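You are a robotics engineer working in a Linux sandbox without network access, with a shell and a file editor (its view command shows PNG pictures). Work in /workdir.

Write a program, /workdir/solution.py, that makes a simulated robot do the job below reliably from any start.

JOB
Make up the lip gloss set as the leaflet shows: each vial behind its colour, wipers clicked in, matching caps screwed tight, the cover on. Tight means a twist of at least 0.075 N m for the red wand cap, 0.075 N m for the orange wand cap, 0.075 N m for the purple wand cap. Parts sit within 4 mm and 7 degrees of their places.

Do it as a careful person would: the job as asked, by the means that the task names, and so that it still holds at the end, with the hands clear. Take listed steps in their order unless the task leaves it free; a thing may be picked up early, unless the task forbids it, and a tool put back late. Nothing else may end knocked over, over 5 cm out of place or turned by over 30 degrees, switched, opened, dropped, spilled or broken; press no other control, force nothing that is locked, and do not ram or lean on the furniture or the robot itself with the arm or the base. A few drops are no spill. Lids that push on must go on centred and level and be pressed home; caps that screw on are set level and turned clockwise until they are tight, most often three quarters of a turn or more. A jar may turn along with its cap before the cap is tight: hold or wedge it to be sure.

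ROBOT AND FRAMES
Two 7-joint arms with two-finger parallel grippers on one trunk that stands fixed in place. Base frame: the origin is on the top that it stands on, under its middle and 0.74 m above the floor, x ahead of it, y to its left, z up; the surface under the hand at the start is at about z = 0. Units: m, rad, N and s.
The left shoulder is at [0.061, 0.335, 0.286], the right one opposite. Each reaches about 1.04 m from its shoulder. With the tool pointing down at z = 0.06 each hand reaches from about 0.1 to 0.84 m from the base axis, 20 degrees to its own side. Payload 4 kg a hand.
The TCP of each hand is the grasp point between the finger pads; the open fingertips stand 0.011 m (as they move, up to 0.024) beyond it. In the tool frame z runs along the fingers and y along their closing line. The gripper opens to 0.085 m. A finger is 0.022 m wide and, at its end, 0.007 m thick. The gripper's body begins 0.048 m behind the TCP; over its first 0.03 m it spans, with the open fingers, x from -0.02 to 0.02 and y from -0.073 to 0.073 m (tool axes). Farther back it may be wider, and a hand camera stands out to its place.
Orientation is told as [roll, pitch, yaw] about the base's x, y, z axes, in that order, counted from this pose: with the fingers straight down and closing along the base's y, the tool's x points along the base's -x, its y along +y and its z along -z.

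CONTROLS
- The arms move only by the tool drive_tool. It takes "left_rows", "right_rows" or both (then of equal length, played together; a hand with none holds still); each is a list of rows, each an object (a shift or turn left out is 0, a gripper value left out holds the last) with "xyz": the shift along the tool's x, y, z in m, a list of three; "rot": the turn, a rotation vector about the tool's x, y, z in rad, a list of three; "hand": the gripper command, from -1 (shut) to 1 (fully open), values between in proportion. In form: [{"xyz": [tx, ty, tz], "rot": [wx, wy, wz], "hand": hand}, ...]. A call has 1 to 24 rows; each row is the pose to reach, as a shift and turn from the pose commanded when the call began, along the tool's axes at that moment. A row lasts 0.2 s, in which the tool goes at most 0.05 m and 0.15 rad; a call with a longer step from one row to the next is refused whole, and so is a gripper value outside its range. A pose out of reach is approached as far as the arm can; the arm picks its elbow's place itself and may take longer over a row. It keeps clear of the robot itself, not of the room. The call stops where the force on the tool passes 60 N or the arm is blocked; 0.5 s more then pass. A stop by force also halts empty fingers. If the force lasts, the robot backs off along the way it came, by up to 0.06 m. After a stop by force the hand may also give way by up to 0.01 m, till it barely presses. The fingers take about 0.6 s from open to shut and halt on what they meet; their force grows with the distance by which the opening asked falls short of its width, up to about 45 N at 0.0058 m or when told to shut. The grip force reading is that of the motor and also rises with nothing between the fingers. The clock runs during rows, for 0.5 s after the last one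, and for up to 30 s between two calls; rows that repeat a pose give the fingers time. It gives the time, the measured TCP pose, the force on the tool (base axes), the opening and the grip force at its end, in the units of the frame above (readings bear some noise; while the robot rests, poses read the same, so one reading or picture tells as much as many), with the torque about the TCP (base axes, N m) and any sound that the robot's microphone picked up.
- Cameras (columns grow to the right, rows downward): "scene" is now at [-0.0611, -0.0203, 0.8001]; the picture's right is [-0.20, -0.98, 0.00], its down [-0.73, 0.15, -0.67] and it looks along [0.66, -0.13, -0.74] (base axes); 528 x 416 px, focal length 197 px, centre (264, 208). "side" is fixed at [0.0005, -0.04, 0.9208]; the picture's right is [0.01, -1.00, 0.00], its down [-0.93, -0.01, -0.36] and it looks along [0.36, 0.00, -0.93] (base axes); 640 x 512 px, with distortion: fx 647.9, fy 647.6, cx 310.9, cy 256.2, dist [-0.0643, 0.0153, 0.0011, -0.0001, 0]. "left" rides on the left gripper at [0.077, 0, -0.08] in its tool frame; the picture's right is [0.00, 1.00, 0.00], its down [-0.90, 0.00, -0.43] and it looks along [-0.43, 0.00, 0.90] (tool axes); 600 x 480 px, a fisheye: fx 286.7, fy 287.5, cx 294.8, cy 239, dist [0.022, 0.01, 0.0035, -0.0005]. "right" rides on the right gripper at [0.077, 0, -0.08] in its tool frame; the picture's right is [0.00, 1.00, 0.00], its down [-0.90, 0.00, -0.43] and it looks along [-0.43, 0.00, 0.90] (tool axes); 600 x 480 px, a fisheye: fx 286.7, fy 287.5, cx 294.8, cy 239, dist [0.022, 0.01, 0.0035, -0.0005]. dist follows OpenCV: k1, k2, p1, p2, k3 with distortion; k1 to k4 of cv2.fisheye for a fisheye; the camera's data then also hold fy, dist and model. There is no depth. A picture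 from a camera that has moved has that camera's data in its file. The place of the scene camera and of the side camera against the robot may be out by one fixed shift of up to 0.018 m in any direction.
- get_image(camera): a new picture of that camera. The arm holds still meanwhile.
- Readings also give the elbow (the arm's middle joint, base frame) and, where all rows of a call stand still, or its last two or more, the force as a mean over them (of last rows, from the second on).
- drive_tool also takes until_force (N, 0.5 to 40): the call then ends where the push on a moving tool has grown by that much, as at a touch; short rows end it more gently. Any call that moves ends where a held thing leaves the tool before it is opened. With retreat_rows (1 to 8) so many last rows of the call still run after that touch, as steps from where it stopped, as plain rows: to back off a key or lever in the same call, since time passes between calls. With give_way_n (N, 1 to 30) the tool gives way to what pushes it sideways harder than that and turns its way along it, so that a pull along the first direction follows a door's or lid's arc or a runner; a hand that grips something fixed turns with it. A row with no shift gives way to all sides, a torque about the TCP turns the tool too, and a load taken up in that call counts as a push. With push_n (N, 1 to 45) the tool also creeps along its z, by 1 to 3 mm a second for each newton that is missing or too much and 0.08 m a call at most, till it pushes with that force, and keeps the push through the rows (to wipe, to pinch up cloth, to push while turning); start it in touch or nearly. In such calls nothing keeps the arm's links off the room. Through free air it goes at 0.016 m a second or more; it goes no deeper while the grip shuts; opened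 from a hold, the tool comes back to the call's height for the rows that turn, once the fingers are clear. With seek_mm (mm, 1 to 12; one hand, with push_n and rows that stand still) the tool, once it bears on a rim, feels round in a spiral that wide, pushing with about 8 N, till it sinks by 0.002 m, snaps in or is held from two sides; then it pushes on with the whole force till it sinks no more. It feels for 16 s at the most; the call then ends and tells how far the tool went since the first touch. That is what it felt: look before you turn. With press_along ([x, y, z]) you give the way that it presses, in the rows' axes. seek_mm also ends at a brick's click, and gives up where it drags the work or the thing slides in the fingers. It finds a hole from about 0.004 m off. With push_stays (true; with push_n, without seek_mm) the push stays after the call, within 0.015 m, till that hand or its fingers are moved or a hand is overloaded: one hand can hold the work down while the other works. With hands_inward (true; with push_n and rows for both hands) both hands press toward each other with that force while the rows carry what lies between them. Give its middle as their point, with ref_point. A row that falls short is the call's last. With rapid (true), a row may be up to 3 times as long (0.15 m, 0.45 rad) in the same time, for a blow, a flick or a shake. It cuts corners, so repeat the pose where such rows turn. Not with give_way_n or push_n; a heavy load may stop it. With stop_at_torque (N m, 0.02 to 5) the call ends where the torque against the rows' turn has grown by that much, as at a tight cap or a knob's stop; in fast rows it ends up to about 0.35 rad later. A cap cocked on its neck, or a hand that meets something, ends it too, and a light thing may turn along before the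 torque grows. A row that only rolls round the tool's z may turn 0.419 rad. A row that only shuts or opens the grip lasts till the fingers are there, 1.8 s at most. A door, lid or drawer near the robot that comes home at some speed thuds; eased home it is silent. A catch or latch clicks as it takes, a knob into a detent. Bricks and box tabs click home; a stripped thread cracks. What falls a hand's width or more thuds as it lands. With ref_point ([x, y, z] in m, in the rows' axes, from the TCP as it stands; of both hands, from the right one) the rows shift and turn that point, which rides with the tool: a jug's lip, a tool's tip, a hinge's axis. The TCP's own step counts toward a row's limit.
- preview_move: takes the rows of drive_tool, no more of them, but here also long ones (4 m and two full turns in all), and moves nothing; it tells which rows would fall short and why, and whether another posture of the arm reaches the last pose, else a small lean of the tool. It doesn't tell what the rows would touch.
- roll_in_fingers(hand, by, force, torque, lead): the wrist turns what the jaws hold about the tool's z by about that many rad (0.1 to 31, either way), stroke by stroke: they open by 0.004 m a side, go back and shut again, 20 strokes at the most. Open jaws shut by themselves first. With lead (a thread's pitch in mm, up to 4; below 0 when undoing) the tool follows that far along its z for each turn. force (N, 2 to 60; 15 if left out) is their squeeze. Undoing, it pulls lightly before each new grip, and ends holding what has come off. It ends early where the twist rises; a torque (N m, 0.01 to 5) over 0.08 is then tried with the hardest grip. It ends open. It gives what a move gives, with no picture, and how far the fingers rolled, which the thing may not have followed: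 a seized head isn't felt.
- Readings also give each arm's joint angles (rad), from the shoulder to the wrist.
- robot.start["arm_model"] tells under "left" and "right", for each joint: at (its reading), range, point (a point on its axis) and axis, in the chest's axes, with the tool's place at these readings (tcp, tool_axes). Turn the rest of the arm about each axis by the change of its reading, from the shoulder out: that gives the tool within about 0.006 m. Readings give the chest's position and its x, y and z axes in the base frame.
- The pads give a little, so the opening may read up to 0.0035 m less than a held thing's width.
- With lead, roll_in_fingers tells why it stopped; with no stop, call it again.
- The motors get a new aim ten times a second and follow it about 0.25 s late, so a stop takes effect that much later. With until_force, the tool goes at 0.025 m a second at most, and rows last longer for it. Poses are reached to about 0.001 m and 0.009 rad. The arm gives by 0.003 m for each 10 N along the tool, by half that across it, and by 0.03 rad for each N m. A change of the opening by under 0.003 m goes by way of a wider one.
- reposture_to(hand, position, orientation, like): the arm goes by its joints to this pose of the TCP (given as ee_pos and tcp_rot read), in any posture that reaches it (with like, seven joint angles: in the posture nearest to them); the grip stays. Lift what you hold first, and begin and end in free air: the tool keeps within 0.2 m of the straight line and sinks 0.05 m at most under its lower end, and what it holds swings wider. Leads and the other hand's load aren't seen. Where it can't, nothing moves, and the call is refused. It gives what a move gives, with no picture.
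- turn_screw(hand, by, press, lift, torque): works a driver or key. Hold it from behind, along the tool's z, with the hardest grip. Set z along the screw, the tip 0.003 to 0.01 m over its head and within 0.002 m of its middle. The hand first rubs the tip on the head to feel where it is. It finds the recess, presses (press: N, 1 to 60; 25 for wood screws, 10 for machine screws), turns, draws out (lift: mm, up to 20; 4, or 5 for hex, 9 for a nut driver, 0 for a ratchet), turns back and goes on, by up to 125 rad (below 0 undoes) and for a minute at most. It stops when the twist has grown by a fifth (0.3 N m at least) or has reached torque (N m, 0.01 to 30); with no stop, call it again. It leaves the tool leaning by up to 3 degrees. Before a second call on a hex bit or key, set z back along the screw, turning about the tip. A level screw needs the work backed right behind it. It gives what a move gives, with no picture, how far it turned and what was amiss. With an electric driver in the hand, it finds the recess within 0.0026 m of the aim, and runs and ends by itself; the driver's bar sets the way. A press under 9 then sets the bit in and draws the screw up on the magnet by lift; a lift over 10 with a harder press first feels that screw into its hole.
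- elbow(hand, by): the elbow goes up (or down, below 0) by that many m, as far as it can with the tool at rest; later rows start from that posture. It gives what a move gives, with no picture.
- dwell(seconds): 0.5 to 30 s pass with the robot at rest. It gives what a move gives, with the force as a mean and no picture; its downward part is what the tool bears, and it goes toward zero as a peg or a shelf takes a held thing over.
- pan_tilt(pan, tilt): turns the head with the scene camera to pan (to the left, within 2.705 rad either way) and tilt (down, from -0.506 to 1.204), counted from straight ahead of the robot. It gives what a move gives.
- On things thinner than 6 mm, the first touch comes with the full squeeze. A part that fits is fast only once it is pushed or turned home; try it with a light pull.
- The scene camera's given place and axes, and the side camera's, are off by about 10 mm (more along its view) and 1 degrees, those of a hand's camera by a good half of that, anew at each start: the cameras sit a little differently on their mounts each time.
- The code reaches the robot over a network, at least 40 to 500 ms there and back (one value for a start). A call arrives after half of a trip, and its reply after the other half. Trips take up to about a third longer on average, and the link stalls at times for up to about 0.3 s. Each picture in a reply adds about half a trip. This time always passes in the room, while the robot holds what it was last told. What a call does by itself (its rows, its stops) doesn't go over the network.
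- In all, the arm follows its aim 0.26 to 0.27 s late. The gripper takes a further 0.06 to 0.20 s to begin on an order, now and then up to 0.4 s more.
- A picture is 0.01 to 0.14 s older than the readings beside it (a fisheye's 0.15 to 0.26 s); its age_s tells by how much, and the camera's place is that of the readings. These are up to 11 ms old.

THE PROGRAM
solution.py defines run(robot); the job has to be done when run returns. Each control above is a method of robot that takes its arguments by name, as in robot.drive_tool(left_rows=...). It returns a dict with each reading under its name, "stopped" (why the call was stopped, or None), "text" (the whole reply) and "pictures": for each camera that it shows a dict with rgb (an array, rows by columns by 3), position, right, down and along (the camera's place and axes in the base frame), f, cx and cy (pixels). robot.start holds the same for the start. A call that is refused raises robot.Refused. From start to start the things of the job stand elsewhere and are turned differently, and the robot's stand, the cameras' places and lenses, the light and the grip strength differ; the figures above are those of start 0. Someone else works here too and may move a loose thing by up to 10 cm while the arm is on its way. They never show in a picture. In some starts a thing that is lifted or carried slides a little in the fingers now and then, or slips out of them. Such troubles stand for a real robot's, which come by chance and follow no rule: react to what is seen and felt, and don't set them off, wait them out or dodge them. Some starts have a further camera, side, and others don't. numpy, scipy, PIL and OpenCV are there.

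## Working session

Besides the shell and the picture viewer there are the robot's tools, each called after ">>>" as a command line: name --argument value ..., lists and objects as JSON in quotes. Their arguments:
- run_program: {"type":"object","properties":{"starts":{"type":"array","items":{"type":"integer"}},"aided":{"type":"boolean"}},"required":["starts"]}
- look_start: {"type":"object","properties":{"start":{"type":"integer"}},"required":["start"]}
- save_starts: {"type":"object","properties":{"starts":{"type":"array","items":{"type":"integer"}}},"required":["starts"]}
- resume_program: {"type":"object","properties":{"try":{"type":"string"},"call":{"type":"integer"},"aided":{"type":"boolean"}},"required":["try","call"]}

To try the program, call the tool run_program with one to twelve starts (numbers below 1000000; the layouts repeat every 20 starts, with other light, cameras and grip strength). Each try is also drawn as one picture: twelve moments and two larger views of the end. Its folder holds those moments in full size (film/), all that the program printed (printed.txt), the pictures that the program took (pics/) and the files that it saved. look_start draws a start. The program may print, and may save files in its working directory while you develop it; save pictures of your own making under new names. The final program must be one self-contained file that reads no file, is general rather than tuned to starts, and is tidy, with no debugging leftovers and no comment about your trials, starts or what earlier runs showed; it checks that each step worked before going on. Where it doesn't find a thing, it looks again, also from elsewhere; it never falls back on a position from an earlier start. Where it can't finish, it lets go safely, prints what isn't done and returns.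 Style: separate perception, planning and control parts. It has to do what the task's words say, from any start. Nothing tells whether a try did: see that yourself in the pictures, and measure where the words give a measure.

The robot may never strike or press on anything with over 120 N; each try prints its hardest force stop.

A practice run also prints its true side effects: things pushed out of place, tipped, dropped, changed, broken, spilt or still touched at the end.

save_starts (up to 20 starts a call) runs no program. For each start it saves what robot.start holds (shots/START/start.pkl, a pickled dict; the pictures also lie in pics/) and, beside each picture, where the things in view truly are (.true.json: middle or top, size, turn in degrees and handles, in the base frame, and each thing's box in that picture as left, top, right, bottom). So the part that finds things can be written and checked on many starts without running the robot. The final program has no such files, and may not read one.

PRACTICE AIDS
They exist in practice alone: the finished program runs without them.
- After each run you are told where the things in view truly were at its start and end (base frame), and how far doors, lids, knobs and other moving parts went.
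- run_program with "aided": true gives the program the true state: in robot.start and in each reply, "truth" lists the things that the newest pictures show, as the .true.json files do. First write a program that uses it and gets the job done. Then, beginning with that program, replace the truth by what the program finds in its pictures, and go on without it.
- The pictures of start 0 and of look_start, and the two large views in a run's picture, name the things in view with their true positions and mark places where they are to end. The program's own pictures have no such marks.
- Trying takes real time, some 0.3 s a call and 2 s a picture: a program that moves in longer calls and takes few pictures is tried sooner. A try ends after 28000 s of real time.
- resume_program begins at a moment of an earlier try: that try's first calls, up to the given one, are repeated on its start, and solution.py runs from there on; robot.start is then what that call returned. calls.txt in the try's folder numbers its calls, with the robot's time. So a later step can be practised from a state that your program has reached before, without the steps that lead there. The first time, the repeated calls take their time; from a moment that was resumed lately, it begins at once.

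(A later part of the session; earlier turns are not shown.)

```bash
cd /workdir/dev; cat p4_plan.py
```

```text
# ======================================================================================
# Planning: reach and clearance
# ======================================================================================

UPPER_ARM, FOREARM, HAND_LENGTH = 0.421, 0.3143, 0.3095
WRIST_SPAN = (0.262, 0.715)
JOINT_LIMITS = np.array([2.9, 2.1, 2.9, 2.5, 2.9, 1.95, 2.9])
SWIVELS = (0.0, 0.35, -0.35, 0.7, -0.7)
DETOUR_SPREADS = (1.0, 0.6, 1.0, 0.6, 0.3, 0.6, 2.0)
LINK_RADII = np.array([0.055, 0.055, 0.075, 0.06, 0.055, 0.055, 0.055, 0.055])
TALLEST_PART = 0.115
TRAVEL_FLOOR = 0.127
TABLE = Box(np.eye(4), (-1, -1, -1), (1, 1, 0))


def hand_boxes(opening):
    """The whole hand with its wrist and its camera, in the tool frame."""
    camera = Box(np.eye(4), (0.04, -0.025, -0.13), (0.11, 0.025, -0.062))
    return [*finger_boxes(opening), block(0.045, 0.045, -0.36, -0.078), camera]


class Solid:
    """Boxes stacked into arrays, for quick tests of distance."""

    def __init__(self, boxes):
        self.axes = np.array([box.pose[:3, :3].T for box in boxes])
        self.middles = np.array([apply(box.pose, np.add(box.low, box.high) / 2) for box in boxes])
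        self.halves = np.array([np.subtract(box.high, box.low) / 2 for box in boxes])

    def distance(self, points):
        beyond = abs(np.einsum("bij,pbj->pbi", self.axes, points[:, None] - self.middles)) - self.halves
        return length(np.maximum(beyond, 0)).min(1)

    def lowest(self, pose):
        return (apply(pose, self.middles)[:, 2] - (abs(self.axes @ pose[2, :3]) * self.halves).sum(1)).min()

    def aloft(self, pose):
        """The pose, raised as far as needed to pass over all the parts."""
        return raised(pose, max(0.0, TRAVEL_FLOOR - self.lowest(pose)))

    def gap(self, pose, other):
        """The gap, by separating axes, between this solid at a pose and another; below zero if they overlap."""
        mine, theirs = np.broadcast_arrays((self.axes @ pose[:3, :3].T)[:, None], other.axes)
        crossed = np.cross(mine[:, :, :, None], theirs[:, :, None]).reshape(*mine.shape[:2], 9, 3)
        axes = np.concatenate([mine, theirs, unit(crossed + 1e-6 * mine[:, :, :1])], 2)
        apart = abs(axes @ (other.middles - apply(pose, self.middles)[:, None])[..., None])
        apart -= abs(axes @ mine.swapaxes(2, 3)) @ self.halves[:, None, :, None]
        apart -= abs(axes @ theirs.swapaxes(2, 3)) @ other.halves[..., None]
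        return apart.max((2, 3)).min()

    def stands_free(self, pose, other, margin):
        """Whether this solid, resting at a pose, has so much room on all sides."""
        return all(self.gap(shift(*offset) @ pose, other) > 0 for offset in circle(margin, 0.005, 6))


def roll_bend_roll(pose, sense):
    """A turn as three angles about z, y and z, with the middle one of the given sign."""
    return (np.arctan2(sense * pose[1, 2], sense * pose[0, 2]), sense * tilt(pose),
            np.arctan2(sense * pose[2, 1], -sense * pose[2, 0]))


class Reach:
    """An arm's kinematics."""

    def __init__(self, model, chest):
        self.shoulder = np.add(chest, [*model["point"][0][:2], model["point"][1][2]])
        sign = -np.sign(model["axis"][0][2])
        self.signs = np.array([-sign, 1, sign, 1, sign, 1, sign])
        self.park = tool_pose((0.31, 0.42 * sign, 0.17), -2.0 * sign)

    def bearing(self, point):
        return np.arctan2(point[1] - self.shoulder[1], point[0] - self.shoulder[0])

    def wrist(self, tool):
        return tool[:3, 3] - HAND_LENGTH * tool[:3, 2] - self.shoulder

    def posture(self, tool, swivel=0.0):
        """The joint angles for a tool pose, with the elbow swivelled from its highest place."""
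        wrist = self.wrist(tool)
        bend = np.clip((wrist @ wrist - UPPER_ARM ** 2 - FOREARM ** 2) / (2 * UPPER_ARM * FOREARM), -1, 1)
        elbow = np.arccos(bend)
        lift = np.arctan2(length(wrist[:2]), wrist[2]) - np.arctan2(FOREARM * np.sin(elbow), UPPER_ARM + FOREARM * bend)
        upper = turn(*swivel * unit(wrist)) @ turn(z=np.arctan2(wrist[1], wrist[0])) @ turn(y=lift)
        hand = inverse(upper @ turn(y=elbow)) @ tool @ turn(z=np.pi)
        return self.signs * (*roll_bend_roll(upper, np.copysign(1, -upper[2, 0])), elbow,
                             *roll_bend_roll(hand, np.copysign(1, hand[0, 2])))

    def chain(self, joints):
        """The tool pose, and points along the links that go with LINK_RADII."""
        q = self.signs * joints
        elbow = shift(*self.shoulder) @ turn(z=q[0]) @ turn(y=q[1]) @ shift(z=UPPER_ARM)
        wrist = elbow @ turn(z=q[2]) @ turn(y=q[3]) @ shift(z=FOREARM)
        tool = wrist @ turn(z=q[4]) @ turn(y=q[5]) @ turn(z=q[6] + np.pi) @ shift(z=HAND_LENGTH)
        return tool, np.r_[np.linspace(self.shoulder, elbow[:3, 3], 6)[3:5], np.linspace(elbow[:3, 3], wrist[:3, 3], 6)]

    def strain(self, tool, joints):
        """How awkward a posture is; infinite where it is out of reach."""
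        span, twist = length(self.wrist(tool)), abs(joints[6])
        if not WRIST_SPAN[0] < span < WRIST_SPAN[1] or (abs(joints) > JOINT_LIMITS).any():
            return np.inf
        return 0.1 * twist + ramp(twist, 2.1, 2.9) + ramp(span, 0.278, WRIST_SPAN[0]) + ramp(span, 0.55, 0.72)


class Space:
    """The free room around one arm with a given hand and load."""

    def __init__(self, reach, body, obstacles):
        self.reach, self.body, self.obstacles = reach, Solid(body), Solid(obstacles)

    def link_gap(self, points):
        return (self.obstacles.distance(points) - LINK_RADII).min()

    def posture(self, tool):
        """Joint angles for a pose that keep the links clear, with their strain; or None and infinity."""
        for swivel in SWIVELS:
            joints = self.reach.posture(tool, swivel)
            strain = self.reach.strain(tool, joints)
            if strain == np.inf:
                break
            if self.link_gap(self.reach.chain(joints)[1]) > 0:
                return joints, strain + abs(swivel)
        return None, np.inf

    def cost(self, tool):
        """How hard it is to bring the tool straight down to a pose; infinite where it can't be done."""
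        strain = max(self.posture(tool)[1], self.posture(self.body.aloft(tool))[1])
        gap = self.body.gap(tool, self.obstacles) if strain < np.inf else 0.0
        return strain + 2 * ramp(gap, 0.005, 0) + 0.5 * ramp(gap, 0.015, 0) if gap > 0.0005 else np.inf

    def admits(self, tools, margin):
        """Whether the tool may pass through all of these poses."""
        return all(self.body.gap(tool, self.obstacles) > margin and self.posture(tool)[1] < np.inf for tool in tools)

    def gap(self, joints):
        tool, points = self.reach.chain(joints)
        return min(self.link_gap(points), self.body.gap(tool, self.obstacles), self.body.lowest(tool) - TALLEST_PART)

    def detours(self, start, end):
        """Lists of postures by way of which a move may succeed, the plainest first."""
        yield []
        halfway = self.body.aloft(self.reach.chain((start + end) / 2)[0])
        for tool in (*(shift(x, 0, 0.01) @ halfway for x in (0, -0.06, 0.06, -0.12, 0.12)),
                     self.body.aloft(self.reach.park)):
            joints = self.posture(tool)[0]
            if joints is not None:
                yield from ([np.r_[joints[:6], other[6]]] for other in (joints, start, end))
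        chance = np.random.default_rng(0)
        for spread, count in itertools.product(np.linspace(0.03, 0.5, 300), (1, 2)):
            stops = np.linspace(start, end, count + 2)[1:-1] + spread * chance.normal(0, DETOUR_SPREADS, (count, 7))
            if (abs(stops) < JOINT_LIMITS).all():
                yield list(stops)

    def route(self, start, goal):
        """Postures that lead by straight lines in the joints to a pose, or None."""
        end = self.posture(goal)[0]
        if end is None:
            return None
        least_gap = min(0, self.gap(start), self.gap(end)) - 0.004
        for stops in self.detours(start, end):
            way = np.concatenate([np.linspace(*leg, 14) for leg in zip([start, *stops], [*stops, end])])
            if all(self.gap(joints) > least_gap for joints in (*stops, *way)):
                return [*stops, end]
        return None


# ======================================================================================
# Planning: grips, seats and viewpoints
# ======================================================================================

@dataclass
class Grip:
    """A way to hold a thing, with so much force.  The middle of the fingertips lies at a height on the
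    thing's axis, or shy of it.  The hand leans from that axis, is turned about it (yaw) and is twisted
    about its own axis by so many degrees."""
    width: float
    force: float
    height: float
    lean: float = 0.0
    shy: float = 0.0
    yaw: float = 0.0
    twist: float = 0.0
    play: float = 0.015

    @property
    def opening(self):
        return self.width + self.play

    def tools(self):
        """The tool's poses in the thing's frame, with the camera on either side."""
        lean, yaw, twist = np.radians((self.lean, self.yaw, self.twist))
        tips = turn(z=yaw) @ tool_pose((self.shy, 0, self.height), 0, lean) @ turn(z=twist)
        return [tips @ shift(z=-fingertip_reach(self.width)) @ spin for spin in spins(2 if lean else 1)]


GRIPS = {
    "vial": [Grip(0.022, 22, *hold) for hold in ((0.032,), (0.034, 20, -0.003), (0.037, 35, -0.004), (0.046, 45),
                                                 (0.046, 56, -0.002))],
    "wiper": [Grip(0.014, 12, *hold) for hold in ((0.007,), (0.007, 20), (0.0075, 35, 0.0015), (0.009, 35, 0.0015),
                                                  (0.0075, 35, 0.0036), (0.008, 45, 0.0024), (0.009, 56, 0.0005))],
    "cap": [Grip(0.022, 20, *hold) for hold in ((0.008,), (0.009, 20, -0.003), (0.011, 35, -0.003), (0.014, 45),
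                                                (0.016, 56, -0.002))],
    "cover": [Grip(0.042, 25, *hold, play=0.018) for hold in ((0.068,), (0.079, 20), (0.086, 35))],
    "stand": [Grip(0.036, 38, height, lean, shy)
              for height, lean in ((0.015, 0), (0.019, 25), (0.022, 45)) for shy in (0, 0.03)]
    + [Grip(0.061, 38, *hold, yaw=90, play=0.011) for hold in ((0.028, 35, -0.006), (0.0288, 45, -0.0078))],
}

# Grips that serve only to lift a fallen part out of a tight place.
PINCHES = {
    "vial": [Grip(0.022, 22, *hold, play=0.01) for hold in lattice((0.012, 0.03, 0.05), (65, 90, 115), (-0.004, 0.001))],
    "cap": [Grip(0.022, 20, *hold, play=0.01) for hold in lattice((0.006, 0.022), (60, 85, 110), (-0.005, -0.001))],
    "wiper": [Grip(0.0155, 12, 0.009, lean, shy, twist=twist, play=0.01)
              for lean, shy in ((54, 0), (79, -0.002), (104, 0)) for twist in (0, 45, 90, 135)],
}


@dataclass
class Seat:
    """Where a part ends, in the stand's frame, and three heights above that place: the one where it
    enters, the one where the close fit begins, and the highest at which it may be let go.
    It is set down with the given force."""
    pose: np.ndarray
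    entry: float
    catch: float
    rest: float
    force: float = 4.0

    def holds(self, stand, pose):
        offset = inverse(stand @ self.pose) @ pose
        return length(offset[:2, 3]) < 0.003 and -0.003 < offset[2, 3] < self.rest and tilt(offset) < 0.25


OPEN_SEAT = Seat(np.eye(4), 0.004, 0.004, 0.005)


def vial_seat(socket):
    depth = STAND_TOP - SOCKET_FLOOR
    return Seat(shift(socket, 0, SOCKET_FLOOR), depth, depth, 0.004)


def wiper_seat(socket):
    depth = VIAL_HEIGHT - WIPER_SEAT
    return Seat(shift(socket, 0, SOCKET_FLOOR + WIPER_SEAT), depth, depth, 0.009)


def cap_seat(socket):
    depth = WIPER_SEAT + WIPER_HEIGHT - CAP_SEAT
    return Seat(shift(socket, 0, SOCKET_FLOOR + CAP_SEAT), depth + WAND_LENGTH, depth, CAP_RESTING - CAP_SEAT + 0.0025)


def cover_seat():
    caps_top = SOCKET_FLOOR + CAP_SEAT + CAP_HEIGHT
    return Seat(shift(z=PLINTH_TOP), caps_top - PLINTH_TOP, STAND_TOP - PLINTH_TOP, 0.004, force=10)


def equivalents(model, pose):
    """The poses in which a thing is the same as in this one; for a round thing, two have y level."""
    if model.symmetry > 4:
        pose = shift(*pose[:3, 3]) @ turn(z=np.arctan2(pose[1, 2], pose[0, 2] + 1e-6)) @ turn(y=tilt(pose))
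    return [pose @ spin for spin in spins(model.symmetry)]


def lying(model):
    """The pose of a part that lies on its side at the origin."""
    return shift(z=model.boxes[0].high[0]) @ turn(y=np.radians(model.tilts[0])) @ shift(z=-model.standing.middle[2])


def between_pads(held):
    """A thing's pose in the tool frame once the pads have centred it and squared it to themselves."""
    squared = shift(held[0, 3], 0, held[2, 3]) @ turn(y=np.arctan2(held[0, 2], held[2, 2]))
    return max((squared @ spin for spin in spins(4)), key=lambda pose: pose[:3, 0] @ held[:3, 0])


@dataclass
class Pick:
    """A way to take up a thing: the tool's pose, and the thing's pose in the tool frame."""
    cost: float
    arm: "Arm"
    grip: Grip
    tool: np.ndarray
    held: np.ndarray


class Planner:
    """Chooses hands, grips and viewpoints.  While one arm works, the other is parked."""

    def __init__(self, scene, arms):
        self.scene, self.arms = scene, arms
        self.spurned = []

    def space(self, arm, opening=None, load=None, ignored=()):
        obstacles = [box for thing in self.scene.known() if thing not in ignored for box in thing.boxes]
        obstacles += [TABLE, *room_boxes(self.scene.leaflet.pose)]
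        for other in self.arms:
            if other is not arm:
                points = other.reach.chain(other.reach.posture(other.reach.park))[1]
                obstacles += [block(0.06, 0.06, -0.06, 0.06).moved(shift(*point)) for point in points]
                obstacles += [box.grown(0.015).moved(other.reach.park) for box in hand_boxes(other.opening)]
        body = hand_boxes(arm.opening if opening is None else opening) + (arm.load_boxes if load is None else load)
        return Space(arm.reach, body, obstacles)

    @contextmanager
    def trying(self, tool):
        """Remember a tool pose as one to avoid, unless the enclosed moves succeed."""
        self.spurned.append(tool)
        yield
        self.spurned.pop()

    def distaste(self, tool):
        """A penalty for tool poses like one that has led to a setback; after two they are ruled out."""
        count = sum(length(tool[:3, 3] - other[:3, 3]) < 0.02 and length(rotation_vector(inverse(other) @ tool)) < 0.25
                    for other in self.spurned)
        return 1.5 * count if count < 2 else np.inf

    def easiest(self, space, tools):
        """The cheapest of some tool poses to come down to, with its cost."""
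        costs = [space.cost(tool) + self.distaste(tool) + 3 * abs(tool[2, 1]) + 4 * (1 + tool[2, 2])
                 if tool[2, 2] < -0.5 and abs(tool[2, 1]) < 0.6 else np.inf for tool in tools]
        return min(costs), tools[np.argmin(costs)]

    def placing(self, arm, thing, held, opening, goal):
        """The cost and the tool pose of setting down a thing that is held in a given way."""
        hosts = [other for other in self.scene.seated if length(other.pose[:2, 3] - goal[:2, 3]) < 0.005]
        return self.easiest(self.space(arm, opening, [], [thing, *hosts]),
                            [pose @ inverse(held) for pose in equivalents(thing.model, goal)])

    def picks(self, thing, pose, grips, favourite=None):
        """The ways in which a hand can take hold of a thing at a pose, the easiest first."""
        picks = []
        for grip, arm in itertools.product(grips, self.arms):
            space = self.space(arm, grip.opening, finger_boxes(grip.width), [thing])
            for grasp in grip.tools():
                cost, tool = self.easiest(space, [same @ grasp for same in equivalents(thing.model, pose)])
                cost += 2.5 * length(arm.reach.wrist(tool)) + 20 * abs(grip.shy) + 0.3 * (arm is not favourite)
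                if cost < np.inf:
                    picks.append(Pick(cost + 0.02 * (grip.twist % 90), arm, grip, tool, inverse(grasp)))
        return sorted(picks, key=lambda pick: pick.cost)

    def easiest_carry(self, thing, picks, goal):
        """Of some ways to take up a thing, the easiest by which it can be set down at a goal, or None."""
        least, best = np.inf, None
        for pick in picks:
            if pick.cost < least:
                cost = pick.cost + self.placing(pick.arm, thing, pick.held, pick.grip.opening, goal)[0]
                if cost < least:
                    least, best = cost, pick
        return best

    def pick(self, thing, goal, favourite):
        return self.easiest_carry(thing, self.picks(thing, thing.pose, GRIPS[thing.model.kind], favourite), goal)

    def staging(self, thing, places, favourite):
        """A way to take up a thing, and the first of some places that it can then be brought to; or None."""
        picks = self.picks(thing, thing.pose, GRIPS[thing.model.kind] + PINCHES.get(thing.model.kind, []), favourite)
        for place in itertools.islice(places, 12 if picks else 0):
            pick = self.easiest_carry(thing, picks, place)
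            if pick:
                return pick, place
        return None

    def overhead(self, thing, height, opening, arms, twist=0.0):
        """An arm and a pose, straight down with the fingertips at a height on a thing's axis, or None.
        The twist is the turn from the middle of the wrist's range that would suit best."""
        place = (*thing.middle[:2], height + fingertip_reach(opening))
        for arm in arms:
            space = self.space(arm, opening, [], [other for other in self.scene.known()
                                                  if length(other.middle[:2] - place[:2]) < 0.005])
            tools = {extra: tool_pose(place, arm.reach.bearing(place) + np.pi + twist + extra)
                     for extra in np.linspace(-3, 3, 13)}
            cost, extra = min((space.cost(tool) + self.distaste(tool) + 0.3 * abs(extra), extra)
                              for extra, tool in tools.items())
            if cost < np.inf:
                return arm, tools[extra]
        return None

    def viewpoint(self, arm, points, screens, cost, height=0.14):
        """The cost and the tool pose of the cheapest viewpoint that shows some points."""
        space, middle = self.space(arm), np.mean(points, 0)
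        offsets = np.linspace(-0.2, 0.2, 11)
        tools = [arm.pose] if space.body.lowest(arm.pose) > TALLEST_PART else []
        for spin in spins(12):
            above = space.body.aloft(shift(*middle[:2], height) @ spin @ TOOL_DOWN)
            tools += [shift(*offset) @ above for offset in lattice(offsets, offsets)]
        costs, best = [cost(tool) for tool in tools], (np.inf, None)
        for k in np.argsort(costs):
            if costs[k] >= best[0]:
                break
            total = costs[k] + 0.5 * space.posture(tools[k])[1] + self.distaste(tools[k])
            if total < best[0] and space.body.gap(tools[k], space.obstacles) > 0.01:
                seen = Viewpoint(arm.camera, tools[k], arm.opening, arm.load_boxes).shows(points, screens)
                total += 6 * (1 - seen.mean())
                if total < best[0] and seen.any():
                    best = total, tools[k]
        return best

    def close_view(self, arms, points, screens, views):
        """An arm and a pose that show some points from near by and from another side than the views do."""
        middle = np.mean(points, 0)

        def cost_for(arm):
            here = arm.pose

            def cost(tool):
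                camera = tool @ arm.camera.mount
                sight = middle - camera[:3, 3]
                parallax = min((length(unit(sight) - unit(middle - view.eye)) for view in views), default=1.0)
                effort = 2 * length(tool[:3, 3] - here[:3, 3]) + 0.2 * length(tool[:3, 0] - here[:3, 0])
                return 10 * length(sight) + 2 * (1 - unit(sight) @ camera[:3, 2]) + 3 * ramp(parallax, 0.6, 0) + effort
            return cost

        options = [(*self.viewpoint(arm, points, screens, cost_for(arm)), arm) for arm in arms]
        _, tool, arm = min(options, key=lambda option: option[0])
        return arm, tool

    def calibration_views(self, arm):
        """Poses that show the stand from different sides and heights, with the hand turned in between."""
        stand = self.scene.stand
        points = apply(stand.pose, rectangle(*STAND_HALF, STAND_TOP))
        for twist, aside, height in ((1.6, 0.1, 0.14), (0.8, -0.1, 0.19), (0.0, 0.0, 0.14), (-0.8, 0.1, 0.19),
                                     (-1.6, -0.1, 0.14)):
            yaw = arm.reach.bearing(stand.middle) + np.pi + twist * arm.reach.signs[6]
            ideal = tool_pose((*stand.middle[:2], height), yaw) @ shift(-0.02, aside)
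            tool = self.viewpoint(arm, points, self.scene.screens(stand), height=height, cost=lambda tool: (
                15 * length(tool[:3, 3] - ideal[:3, 3]) + 2 * length(tool[:3, 0] - ideal[:3, 0])))[1]
            if tool is not None:
                yield tool

    def workable(self, stand, most_cost=1.0):
        """Whether both hands can come straight down over all the sockets of a stand at this pose."""
        ignored = [self.scene.stand, *self.scene.seated]
        for arm in self.arms:
            space = self.space(arm, 0.034, [], ignored)
            for socket, height in itertools.product(SOCKETS[::2], (0.11, 0.2)):
                place = apply(stand, (socket, 0, height))
                yaws = arm.reach.bearing(place) + np.pi + np.array([-1, 0, 1])
                if length(place[:2]) < 0.15 or min(space.cost(tool_pose(place, yaw)) for yaw in yaws) > most_cost:
                    return False
        return True

    def free_places(self, thing, attitude, yaws=(0, 30, -30, 60, -60, 90), step=0.02):
        """Poses on the bare table for a thing, given by its pose at the origin, the nearest first."""
        body = Solid(thing.model.boxes)
        obstacles = self.space(self.arms[0], ignored=[thing, *self.scene.seated]).obstacles
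        places = lattice(np.arange(0.16, 0.45, step), np.arange(-0.3, 0.31, step), np.radians(yaws))
        for x, y, yaw in sorted(places, key=lambda p: length(p[:2] - thing.middle[:2]) + 0.03 * abs(p[2])):
            pose = shift(x, y) @ turn(z=yaw) @ attitude
            if body.stands_free(pose, obstacles, 0.025):
                yield pose

    def lying_places(self, thing, goal):
        """Free poses on its side from which a part can be brought to a goal in one move."""
        grips = [grip for grip in GRIPS[thing.model.kind] if grip.lean >= 45]
        for place in self.free_places(thing, lying(thing.model), range(-135, 181, 45), 0.04) if grips else ():
            if all(self.easiest_carry(thing, self.picks(thing, place @ turn(x=skew), grips), goal) for skew in (-0.2, 0.2)):
                yield place

    def exits(self, thing):
        """Level shifts that bring a fallen part into the open without hitting anything, the shortest first."""
        body, obstacles = Solid(thing.model.boxes), self.space(self.arms[0], ignored=[thing]).obstacles
        pose = equivalents(thing.model, thing.pose)[0]
        least_gap = min(0, body.gap(raised(pose, 0.005), obstacles)) - 0.002
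        ways = apply(turn(z=np.arctan2(pose[1, 2], pose[0, 2])), circle(1.0, 0, 24))
        for distance in np.arange(0.01, 0.15, 0.01):
            ways = [way for way in ways if body.gap(shift(*distance * way + 0.005 * UP) @ pose, obstacles) > least_gap]
            yield from (distance * way for way in ways
                        if distance > 0.025 and body.stands_free(shift(*distance * way) @ pose, obstacles, 0.02))

    def shove(self, thing):
        """An arm, and the two ends of a stroke of its shut fingers that pushes a fallen part into the open; or None."""
        fingers, body = Solid(finger_boxes(0)), Solid(thing.boxes)
        spaces = {arm: self.space(arm, 0.0, [], [thing]) for arm in self.arms}
        for way in itertools.islice(self.exits(thing), 60):
            for lean, height, spin in itertools.product((0, 0.35, 0.7), (-0.003, 0.004), spins(8)):
                start = (shift(*thing.middle + height * UP) @ spin @ tool_pose((0, 0, 0), np.arctan2(way[1], way[0]), lean)
                         @ shift(z=-fingertip_reach(0)))
                while fingers.gap(start, body) < 0.003:
                    start = shift(*-0.002 * unit(way)) @ start
                end = shift(*way + 0.003 * unit(way)) @ start
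                for arm, space in spaces.items():
                    if space.admits(np.linspace(start, end, 9), 0.001) and space.cost(start) < np.inf and not self.distaste(start):
                        return arm, start, end
        return None
```

```bash
cd /workdir/dev; cat p5_ctrl.py; cat dbg.py xdrop.py sm.sh trf.sh
```

```text
# ======================================================================================
# Control
# ======================================================================================

ARM_GIVE = np.array([0.00015, 0.00015, 0.00035])
TIGHT_TWIST = 0.11
TIGHTENING_GRIP = 21


class Setback(Exception):
    """A step did not go as planned; the job looks again and tries once more."""


class Link:
    """Calls the robot, keeps its newest readings and counts the snaps that it has heard."""

    def __init__(self, robot):
        self.robot = robot
        self.readings = dict(robot.start)
        self.snaps = 0

    def call(self, control, **arguments):
        try:
            reply = getattr(self.robot, control)(**arguments)
        except self.robot.Refused as refusal:
            raise Setback(f"{control} was refused: {refusal}") from refusal
        if "clock" in reply:
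            self.readings = {**self.readings, **reply}
        self.snaps += "snap" in reply["text"]
        return reply


def paced(start, goal, step):
    """One pose for each row on the straight way to a goal, easing in and out."""
    way, turned = goal[:3, 3] - start[:3, 3], rotation_vector(inverse(start) @ goal)
    steps = max(length(way) / step, length(turned) / 0.1, 0.1)
    count = int(np.ceil(steps + min(2.0, steps)))
    speeds = np.minimum(np.minimum(np.arange(1, count + 1), np.arange(count, 0, -1)), 3)
    return [shift(*share * way) @ start @ turn(*share * turned) for share in np.cumsum(speeds) / speeds.sum()]


@dataclass
class Load:
    """A held thing, its pose in the tool frame, and the pose that it was taken from."""
    thing: Thing
    pose: np.ndarray
    grip: Grip
    origin: np.ndarray


class Arm:
    """One arm with its gripper and its camera."""

    def __init__(self, link, side):
        start = link.robot.start
        self.link, self.side = link, side
        self.reach = Reach(start["arm_model"][side], start["chest position"])
        self.camera = HandCamera(start["pictures"][side])
        self.aim = self.pose
        self.load = None
        self.grip_stiffness = 4500.0

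    def reading(self, name):
        return self.link.readings[f"{self.side}_{name}"]

    @property
    def pose(self):
        return tool_pose(self.reading("ee_pos"), *self.reading("tcp_rot")[::-1])

    @property
    def unloaded_pose(self):
        """Where the tool would be if the arm did not give way to the force on it."""
        push = self.reading("force") @ self.pose[:3, :3]
        return self.pose @ shift(*(-ARM_GIVE * push * (abs(push) > 2)))

    @property
    def joints(self):
        return np.array(self.reading("joint angles"))

    @property
    def opening(self):
        return self.reading("gripper_width")

    @property
    def load_boxes(self):
        return [box.moved(self.load.pose) for box in self.load.thing.model.boxes] if self.load else []

    def is_at(self, pose):
        offset = inverse(self.pose) @ pose
        return length(offset[:3, 3]) < 0.004 and length(rotation_vector(offset)) < 0.05

    def look(self):
        picture = self.link.call("get_image", camera=self.side)["pictures"][self.side]
        return View(self.camera, picture["rgb"], self.pose, self.opening, self.load_boxes)

    def grips(self, width):
        """Whether the fingers have halted on something of this width."""
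        return self.reading("gripper_force") > 2 and -0.003 < self.opening - width < 0.004

    def check_load(self, since):
        """Raise a setback if the load has slipped out since the tool was at an earlier pose."""
        if self.load and not self.grips(self.load.grip.width):
            thing, self.load = self.load.thing, None
            thing.last_place = (since[:3, 3] + self.pose[:3, 3]) / 2
            raise Setback(f"the {thing.name} slipped out of the fingers")

    def reposture(self, joints, tool=None):
        """Go by a straight line in the joints to a posture, or to a pose in the posture nearest to it."""
        since, tool = self.pose, self.reach.chain(joints)[0] if tool is None else tool
        stopped = self.link.call("reposture_to", hand=self.side, position=tool[:3, 3].tolist(),
                                 orientation=tool_angles(tool)[::-1].tolist(), like=joints.tolist())["stopped"]
        self.aim = self.pose
        self.check_load(since)
        if stopped:
            raise Setback(f"the {self.side} arm was stopped: {stopped}")

    def drive(self, poses, opening=None, **options):
        """Play one row for each pose.  Returns why the rows were stopped, or None."""
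        hand = {} if opening is None else {"hand": float(2 * opening / FULL_OPENING - 1)}
        for first in range(0, len(poses), 24):
            since, part = self.pose, poses[first:first + 24]
            steps = [inverse(self.aim) @ pose for pose in part]
            rows = [{"xyz": step[:3, 3].tolist(), "rot": rotation_vector(step).tolist(), **hand} for step in steps]
            reply = self.link.call("drive_tool", **{f"{self.side}_rows": rows}, **options)
            stopped = reply["stopped"] or ("out of reach" if "out of reach" in reply["text"] else None)
            self.aim = self.unloaded_pose if stopped or "push_n" in options else part[-1]
            self.check_load(since)
            if stopped:
                return stopped
        return None

    def set_opening(self, opening):
        self.drive([self.aim], opening)

    def glide(self, goal, step=0.02, **options):
        """Go straight to a pose through free air."""
        stopped = self.drive(paced(self.aim, goal, step) + [goal], **options)
        if stopped:
            raise Setback(f"the {self.side} arm was stopped: {stopped}")

    def descend(self, goal):
        """Go straight to a pose among the parts, ready to stop at a touch."""
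        self.glide(goal, 0.005, until_force=4)

    def feel(self, goal, force=4, step=0.0015):
        """Creep toward a pose until the tool is pushed back.  Returns whether it was."""
        return self.drive(paced(self.aim, goal, step), until_force=force) is not None

    def settle(self, goal, point=(0, 0, 0), tolerance=0.0004):
        """Correct in free air until a point that rides with the tool is where the goal puts it."""
        for _ in range(4):
            miss = apply(goal, point) - apply(self.pose, point)
            turned = length(rotation_vector(inverse(self.pose) @ goal))
            if length(miss[:2]) < tolerance and abs(miss[2]) < 0.001 and turned < 0.01:
                break
            self.aim = shift(*-miss) @ goal if turned < 0.01 else self.pose
            self.drive([goal] * 2)

    def grope(self):
        """With the load on a rim, feel round in a spiral until it sinks."""
        self.drive([self.aim] * 2, push_n=6, seek_mm=5, press_along=(-UP @ self.aim[:3, :3]).tolist())

    def squeeze(self, width, force):
        """Shut the fingers on a thing with about the given force, learning how hard this gripper grips.
        Returns whether they hold it."""
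        for _ in range(2):
            asked = max(0.0, width - force / self.grip_stiffness)
            self.set_opening(asked)
            if not self.grips(width):
                return False
            felt = self.reading("gripper_force")
            self.grip_stiffness = np.clip(felt / max(self.opening - asked, 0.001), 1500, 9000)
            if abs(felt - force) < 0.2 * force:
                break
        return True

    def grasp(self, thing, grip):
        if not self.squeeze(grip.width, grip.force):
            self.set_opening(grip.opening)
            raise Setback(f"the fingers missed the {thing.name}")
        held = inverse(self.pose) @ thing.pose
        self.load = Load(thing, held if grip.twist else between_pads(held), grip, thing.pose)

    def release(self):
        opening, self.load = self.load.grip.opening, None
        self.set_opening(opening - 0.004)

    def twist(self, count):
        """The mean of so many readings of the torque against a clockwise turn."""
        return np.mean([self.link.call("dwell", seconds=0.5)[f"{self.side}_ft_torque"][2] for _ in range(count)])

    def spin(self, angle):
        """Spin a cap along its thread until it binds or comes off.  Returns by how much it was turned."""
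        reply = self.link.call("roll_in_fingers", hand=self.side, by=float(angle), force=15.0, torque=0.1,
                               lead=float(np.copysign(2.0, angle)))
        self.aim = self.pose
        return reply["fingers rolled"]

    def tighten(self, width):
        """Turn a cap on in small steps, bearing down so that the stand stays put.  The grip slips
        before the thread is harmed.  Returns whether the cap is tight."""
        if self.squeeze(width, TIGHTENING_GRIP):
            for _ in range(16):
                self.drive([self.aim @ turn(z=0.022)] * 2, push_n=8)
                if self.reading("ft_torque")[2] > 0.8 * TIGHT_TWIST and self.twist(6) > TIGHT_TWIST:
                    return True
        return False



# ---- development only ----
import pickle as _pk, sys as _sys, traceback as _tb, time as _time
_LOG=[]; _F=open('trace.txt','w'); _STATE={'T':{}}
np.set_printoptions(linewidth=200,suppress=True,precision=2)
def note(*a): print(*a,file=_F); _F.flush()
def ps(P): return '%s %s'%(np.round(P[:3,3]*1e3,1),np.round(np.degrees(Rotation.from_matrix(P[:3,:3]).as_euler('xyz')),1))
_call=Link.call
def _logged(self,control,**a):
    _STATE['n']=_STATE.get('n',0)+1
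    who='>'.join(f.name for f in _tb.extract_stack()[:-1] if f.filename.endswith('solution.py') and f.name not in('run','drive','attempt','travel','install') and not f.name.startswith(('<','_')))
    try: r=_call(self,control,**a)
    except Exception as e: note('#%d'%_STATE['n'],who,control,'EXC',e); raise
    if r.get('truth'): _STATE['truth']=r['truth']
    opt={k:(round(v,3) if isinstance(v,float) else v) for k,v in a.items() if not k.endswith('rows') and k not in('like','position','orientation','hand','seconds')}
    if 'clock' in r:
        extra=[x for x in r['text'].split('\n') if not x.startswith(('left_','right_','chest','head','clock','truth')) and 'joints allow' not in x and 'stops so far' not in x]
        for h in SIDES:
            if a.get('hand')==h or h+'_rows' in a or (control=='dwell' and h==_STATE.get('h')):
                _STATE['h']=h
                note('#%d'%_STATE['n'],'t=%.0f'%r['clock'],who,opt or '',h[0].upper(),np.array(r[h+'_ee_pos'])*1e3,r[h+'_tcp_rot'],'F',r[h+'_force'],'T',r[h+'_ft_torque'],'w %.1f'%(r[h+'_gripper_width']*1e3),r[h+'_gripper_force'],'q',np.round(r[h+'_joint angles'],1),'|',' / '.join(extra))
    else: note('#%d'%_STATE['n'],who,'PIC',len(_LOG))
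    _STATE['who']=who
    return r
Link.call=_logged
_look0=Arm.look
def _look(self,*a,**k):
    v=_look0(self,*a,**k); v.index=len(_LOG); J=_STATE.get('job')
    _LOG.append(dict(side=self.side,png=cv2.imencode('.png',np.clip(v.rgb/v.camera.gain+.5,0,255).astype(np.uint8))[1],tool=v.tool,opening=v.opening,cam=v.camera.__dict__,truth=_STATE.get('truth'),who=_STATE['who'],call=_STATE['n'],
        load=[(b.pose,b.low,b.high) for b in v.load],held=self.load and (self.load.thing.name,self.load.pose),scene=J and [(t.name,t.pose) for t in J.scene.known()]))
    return v
Arm.look=_look
_NAMES={'stand':'gloss stand','leaflet':'gloss set leaflet','cover':'clear cover','wiper':'white wiper'}
_OFF={'vial':(0,0,.035),'cap':(0,0,-.0097),'wiper':(0,0,.0075),'cover':(0,0,.049),'stand':(0,0,.015),'leaflet':(.0965,0,.133),'board':(0,0,0)}
def _err(thing,pose):
    n=_NAMES.get(thing.name,thing.name.replace(' cap',' wand cap') if 'cap' in thing.name else thing.name.replace(' vial',' gloss vial'))
    L=[t for t in _STATE.get('truth') or [] if t['name']==n]; c=apply(pose,_OFF[thing.model.kind])
    if not L: return ''
    t=min(L,key=lambda t:length(c-t['centre'])); return 'ERR %s yaw %s tilt %s'%(np.round((c-t['centre'])*1e3,1),t['yaw'],t['tilt'])
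_search=search
def search(*a,**k):
    t=_time.process_time(); f=_search(*a,**k); _STATE['fit']='sup %.2f'%f.support if f else 'none'; _STATE['fit']+=' %.1fs'%(_time.process_time()-t); return f
_locate=Scene.locate
def _loc(self,thing,views,*a,**k):
    r=_locate(self,thing,views,*a,**k); note('  LOC',thing.name,[v.index for v in views][:6],r,_STATE['fit'],*((ps(thing.pose),_err(thing,thing.pose)) if r else ())); return r
Scene.locate=_loc
_confirm=Scene.confirm
def _conf(self,thing,view):
    f=fit_shape(thing.model.shape(thing.pose),thing.pose,[view],freedom(0.0003,0.0003,spin=0.003),self.screens(thing),2)
    r=_confirm(self,thing,view); note('  CONF',thing.name,r,'sup %.2f/%d'%(f.support,len(f.hits[0])),ps(thing.pose),_err(thing,thing.pose)); return r
Scene.confirm=_conf
_rh=refine_held
def refine_held(model,guess,view):
    f=_rh(model,guess,view); th=[a.load.thing for a in _STATE['job'].arms if a.load][0]
    note('  HELD',th.name,'sup %.2f/%d'%(f.support,len(f.hits[0])),'moved',ps(inverse(guess)@f.pose),_err(th,f.pose)); return f
refine_held=refine_held
_sb=Setback.__init__
def _sbi(self,*a): note('  SETBACK',*a); _sb(self,*a)
Setback.__init__=_sbi
_ji=Job.__init__
def _jinit(self,robot): _ji(self,robot); _STATE['job']=self
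Job.__init__=_jinit
_run=run
def run(robot):
    _STATE['truth']=robot.start.get('truth'); t=_time.time()
    try: _run(robot)
    except BaseException: note(_tb.format_exc()); raise
    finally: _pk.dump(_LOG,open('log.pkl','wb')); note('END real %.0f cpu %.0f mem %d'%(_time.time()-t,_time.process_time(),__import__('resource').getrusage(0).ru_maxrss/1024))

# ---- experiment: let parts fall in mid-carry ----
_DROP={'done':set(),'rng':None}
_rep=Arm.reposture
def _rep2(self,joints,tool=None):
    if _DROP['rng'] is None: _DROP['rng']=np.random.default_rng(int(self.link.robot.start['pictures']['left']['rgb'].sum()))
    rng=_DROP['rng']
    if self.load and self.load.thing not in _DROP['done'] and self.load.thing.model.kind!='stand':
        _DROP['done'].add(self.load.thing)
        if rng.random()<{'vial':.4,'wiper':.5,'cap':.6,'cover':1}[self.load.thing.model.kind]:
            since=self.pose; load=self.load
            _rep(self,self.joints+(joints-self.joints)*rng.uniform(.05,.85))
            self.load=None; self.set_opening(self.opening+.012); self.load=load
            note('  DROPPED',load.thing.name,ps(self.pose@load.pose))
            try: _rep(self,joints)
            finally: load.thing.last_place=(since[:3,3]+self.pose[:3,3])/2
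    _rep(self,joints,tool)
Arm.reposture=_rep2
#!/bin/bash
# sm.sh run -> short summary of each try
for d in /workdir/runs/$(printf %03d $1)_start*; do echo "== ${d##*_} calls $(wc -l < $d/calls.txt) t=$(tail -1 $d/calls.txt | cut -d' ' -f2) gropes $(grep -c grope $d/trace.txt 2>/dev/null) $(grep END $d/trace.txt 2>/dev/null)"; cut -c1-200 $d/printed.txt | uniq -c | tail -${2:-8}; done
#!/bin/bash
sed -E 's/ q \[[^]]*\]//; s/ +/ /g; s/\[ /[/g; s/, /,/g; s/; the commanded pose now.*//' /workdir/runs/$(printf %03d $1)_start$2/trace.txt
```

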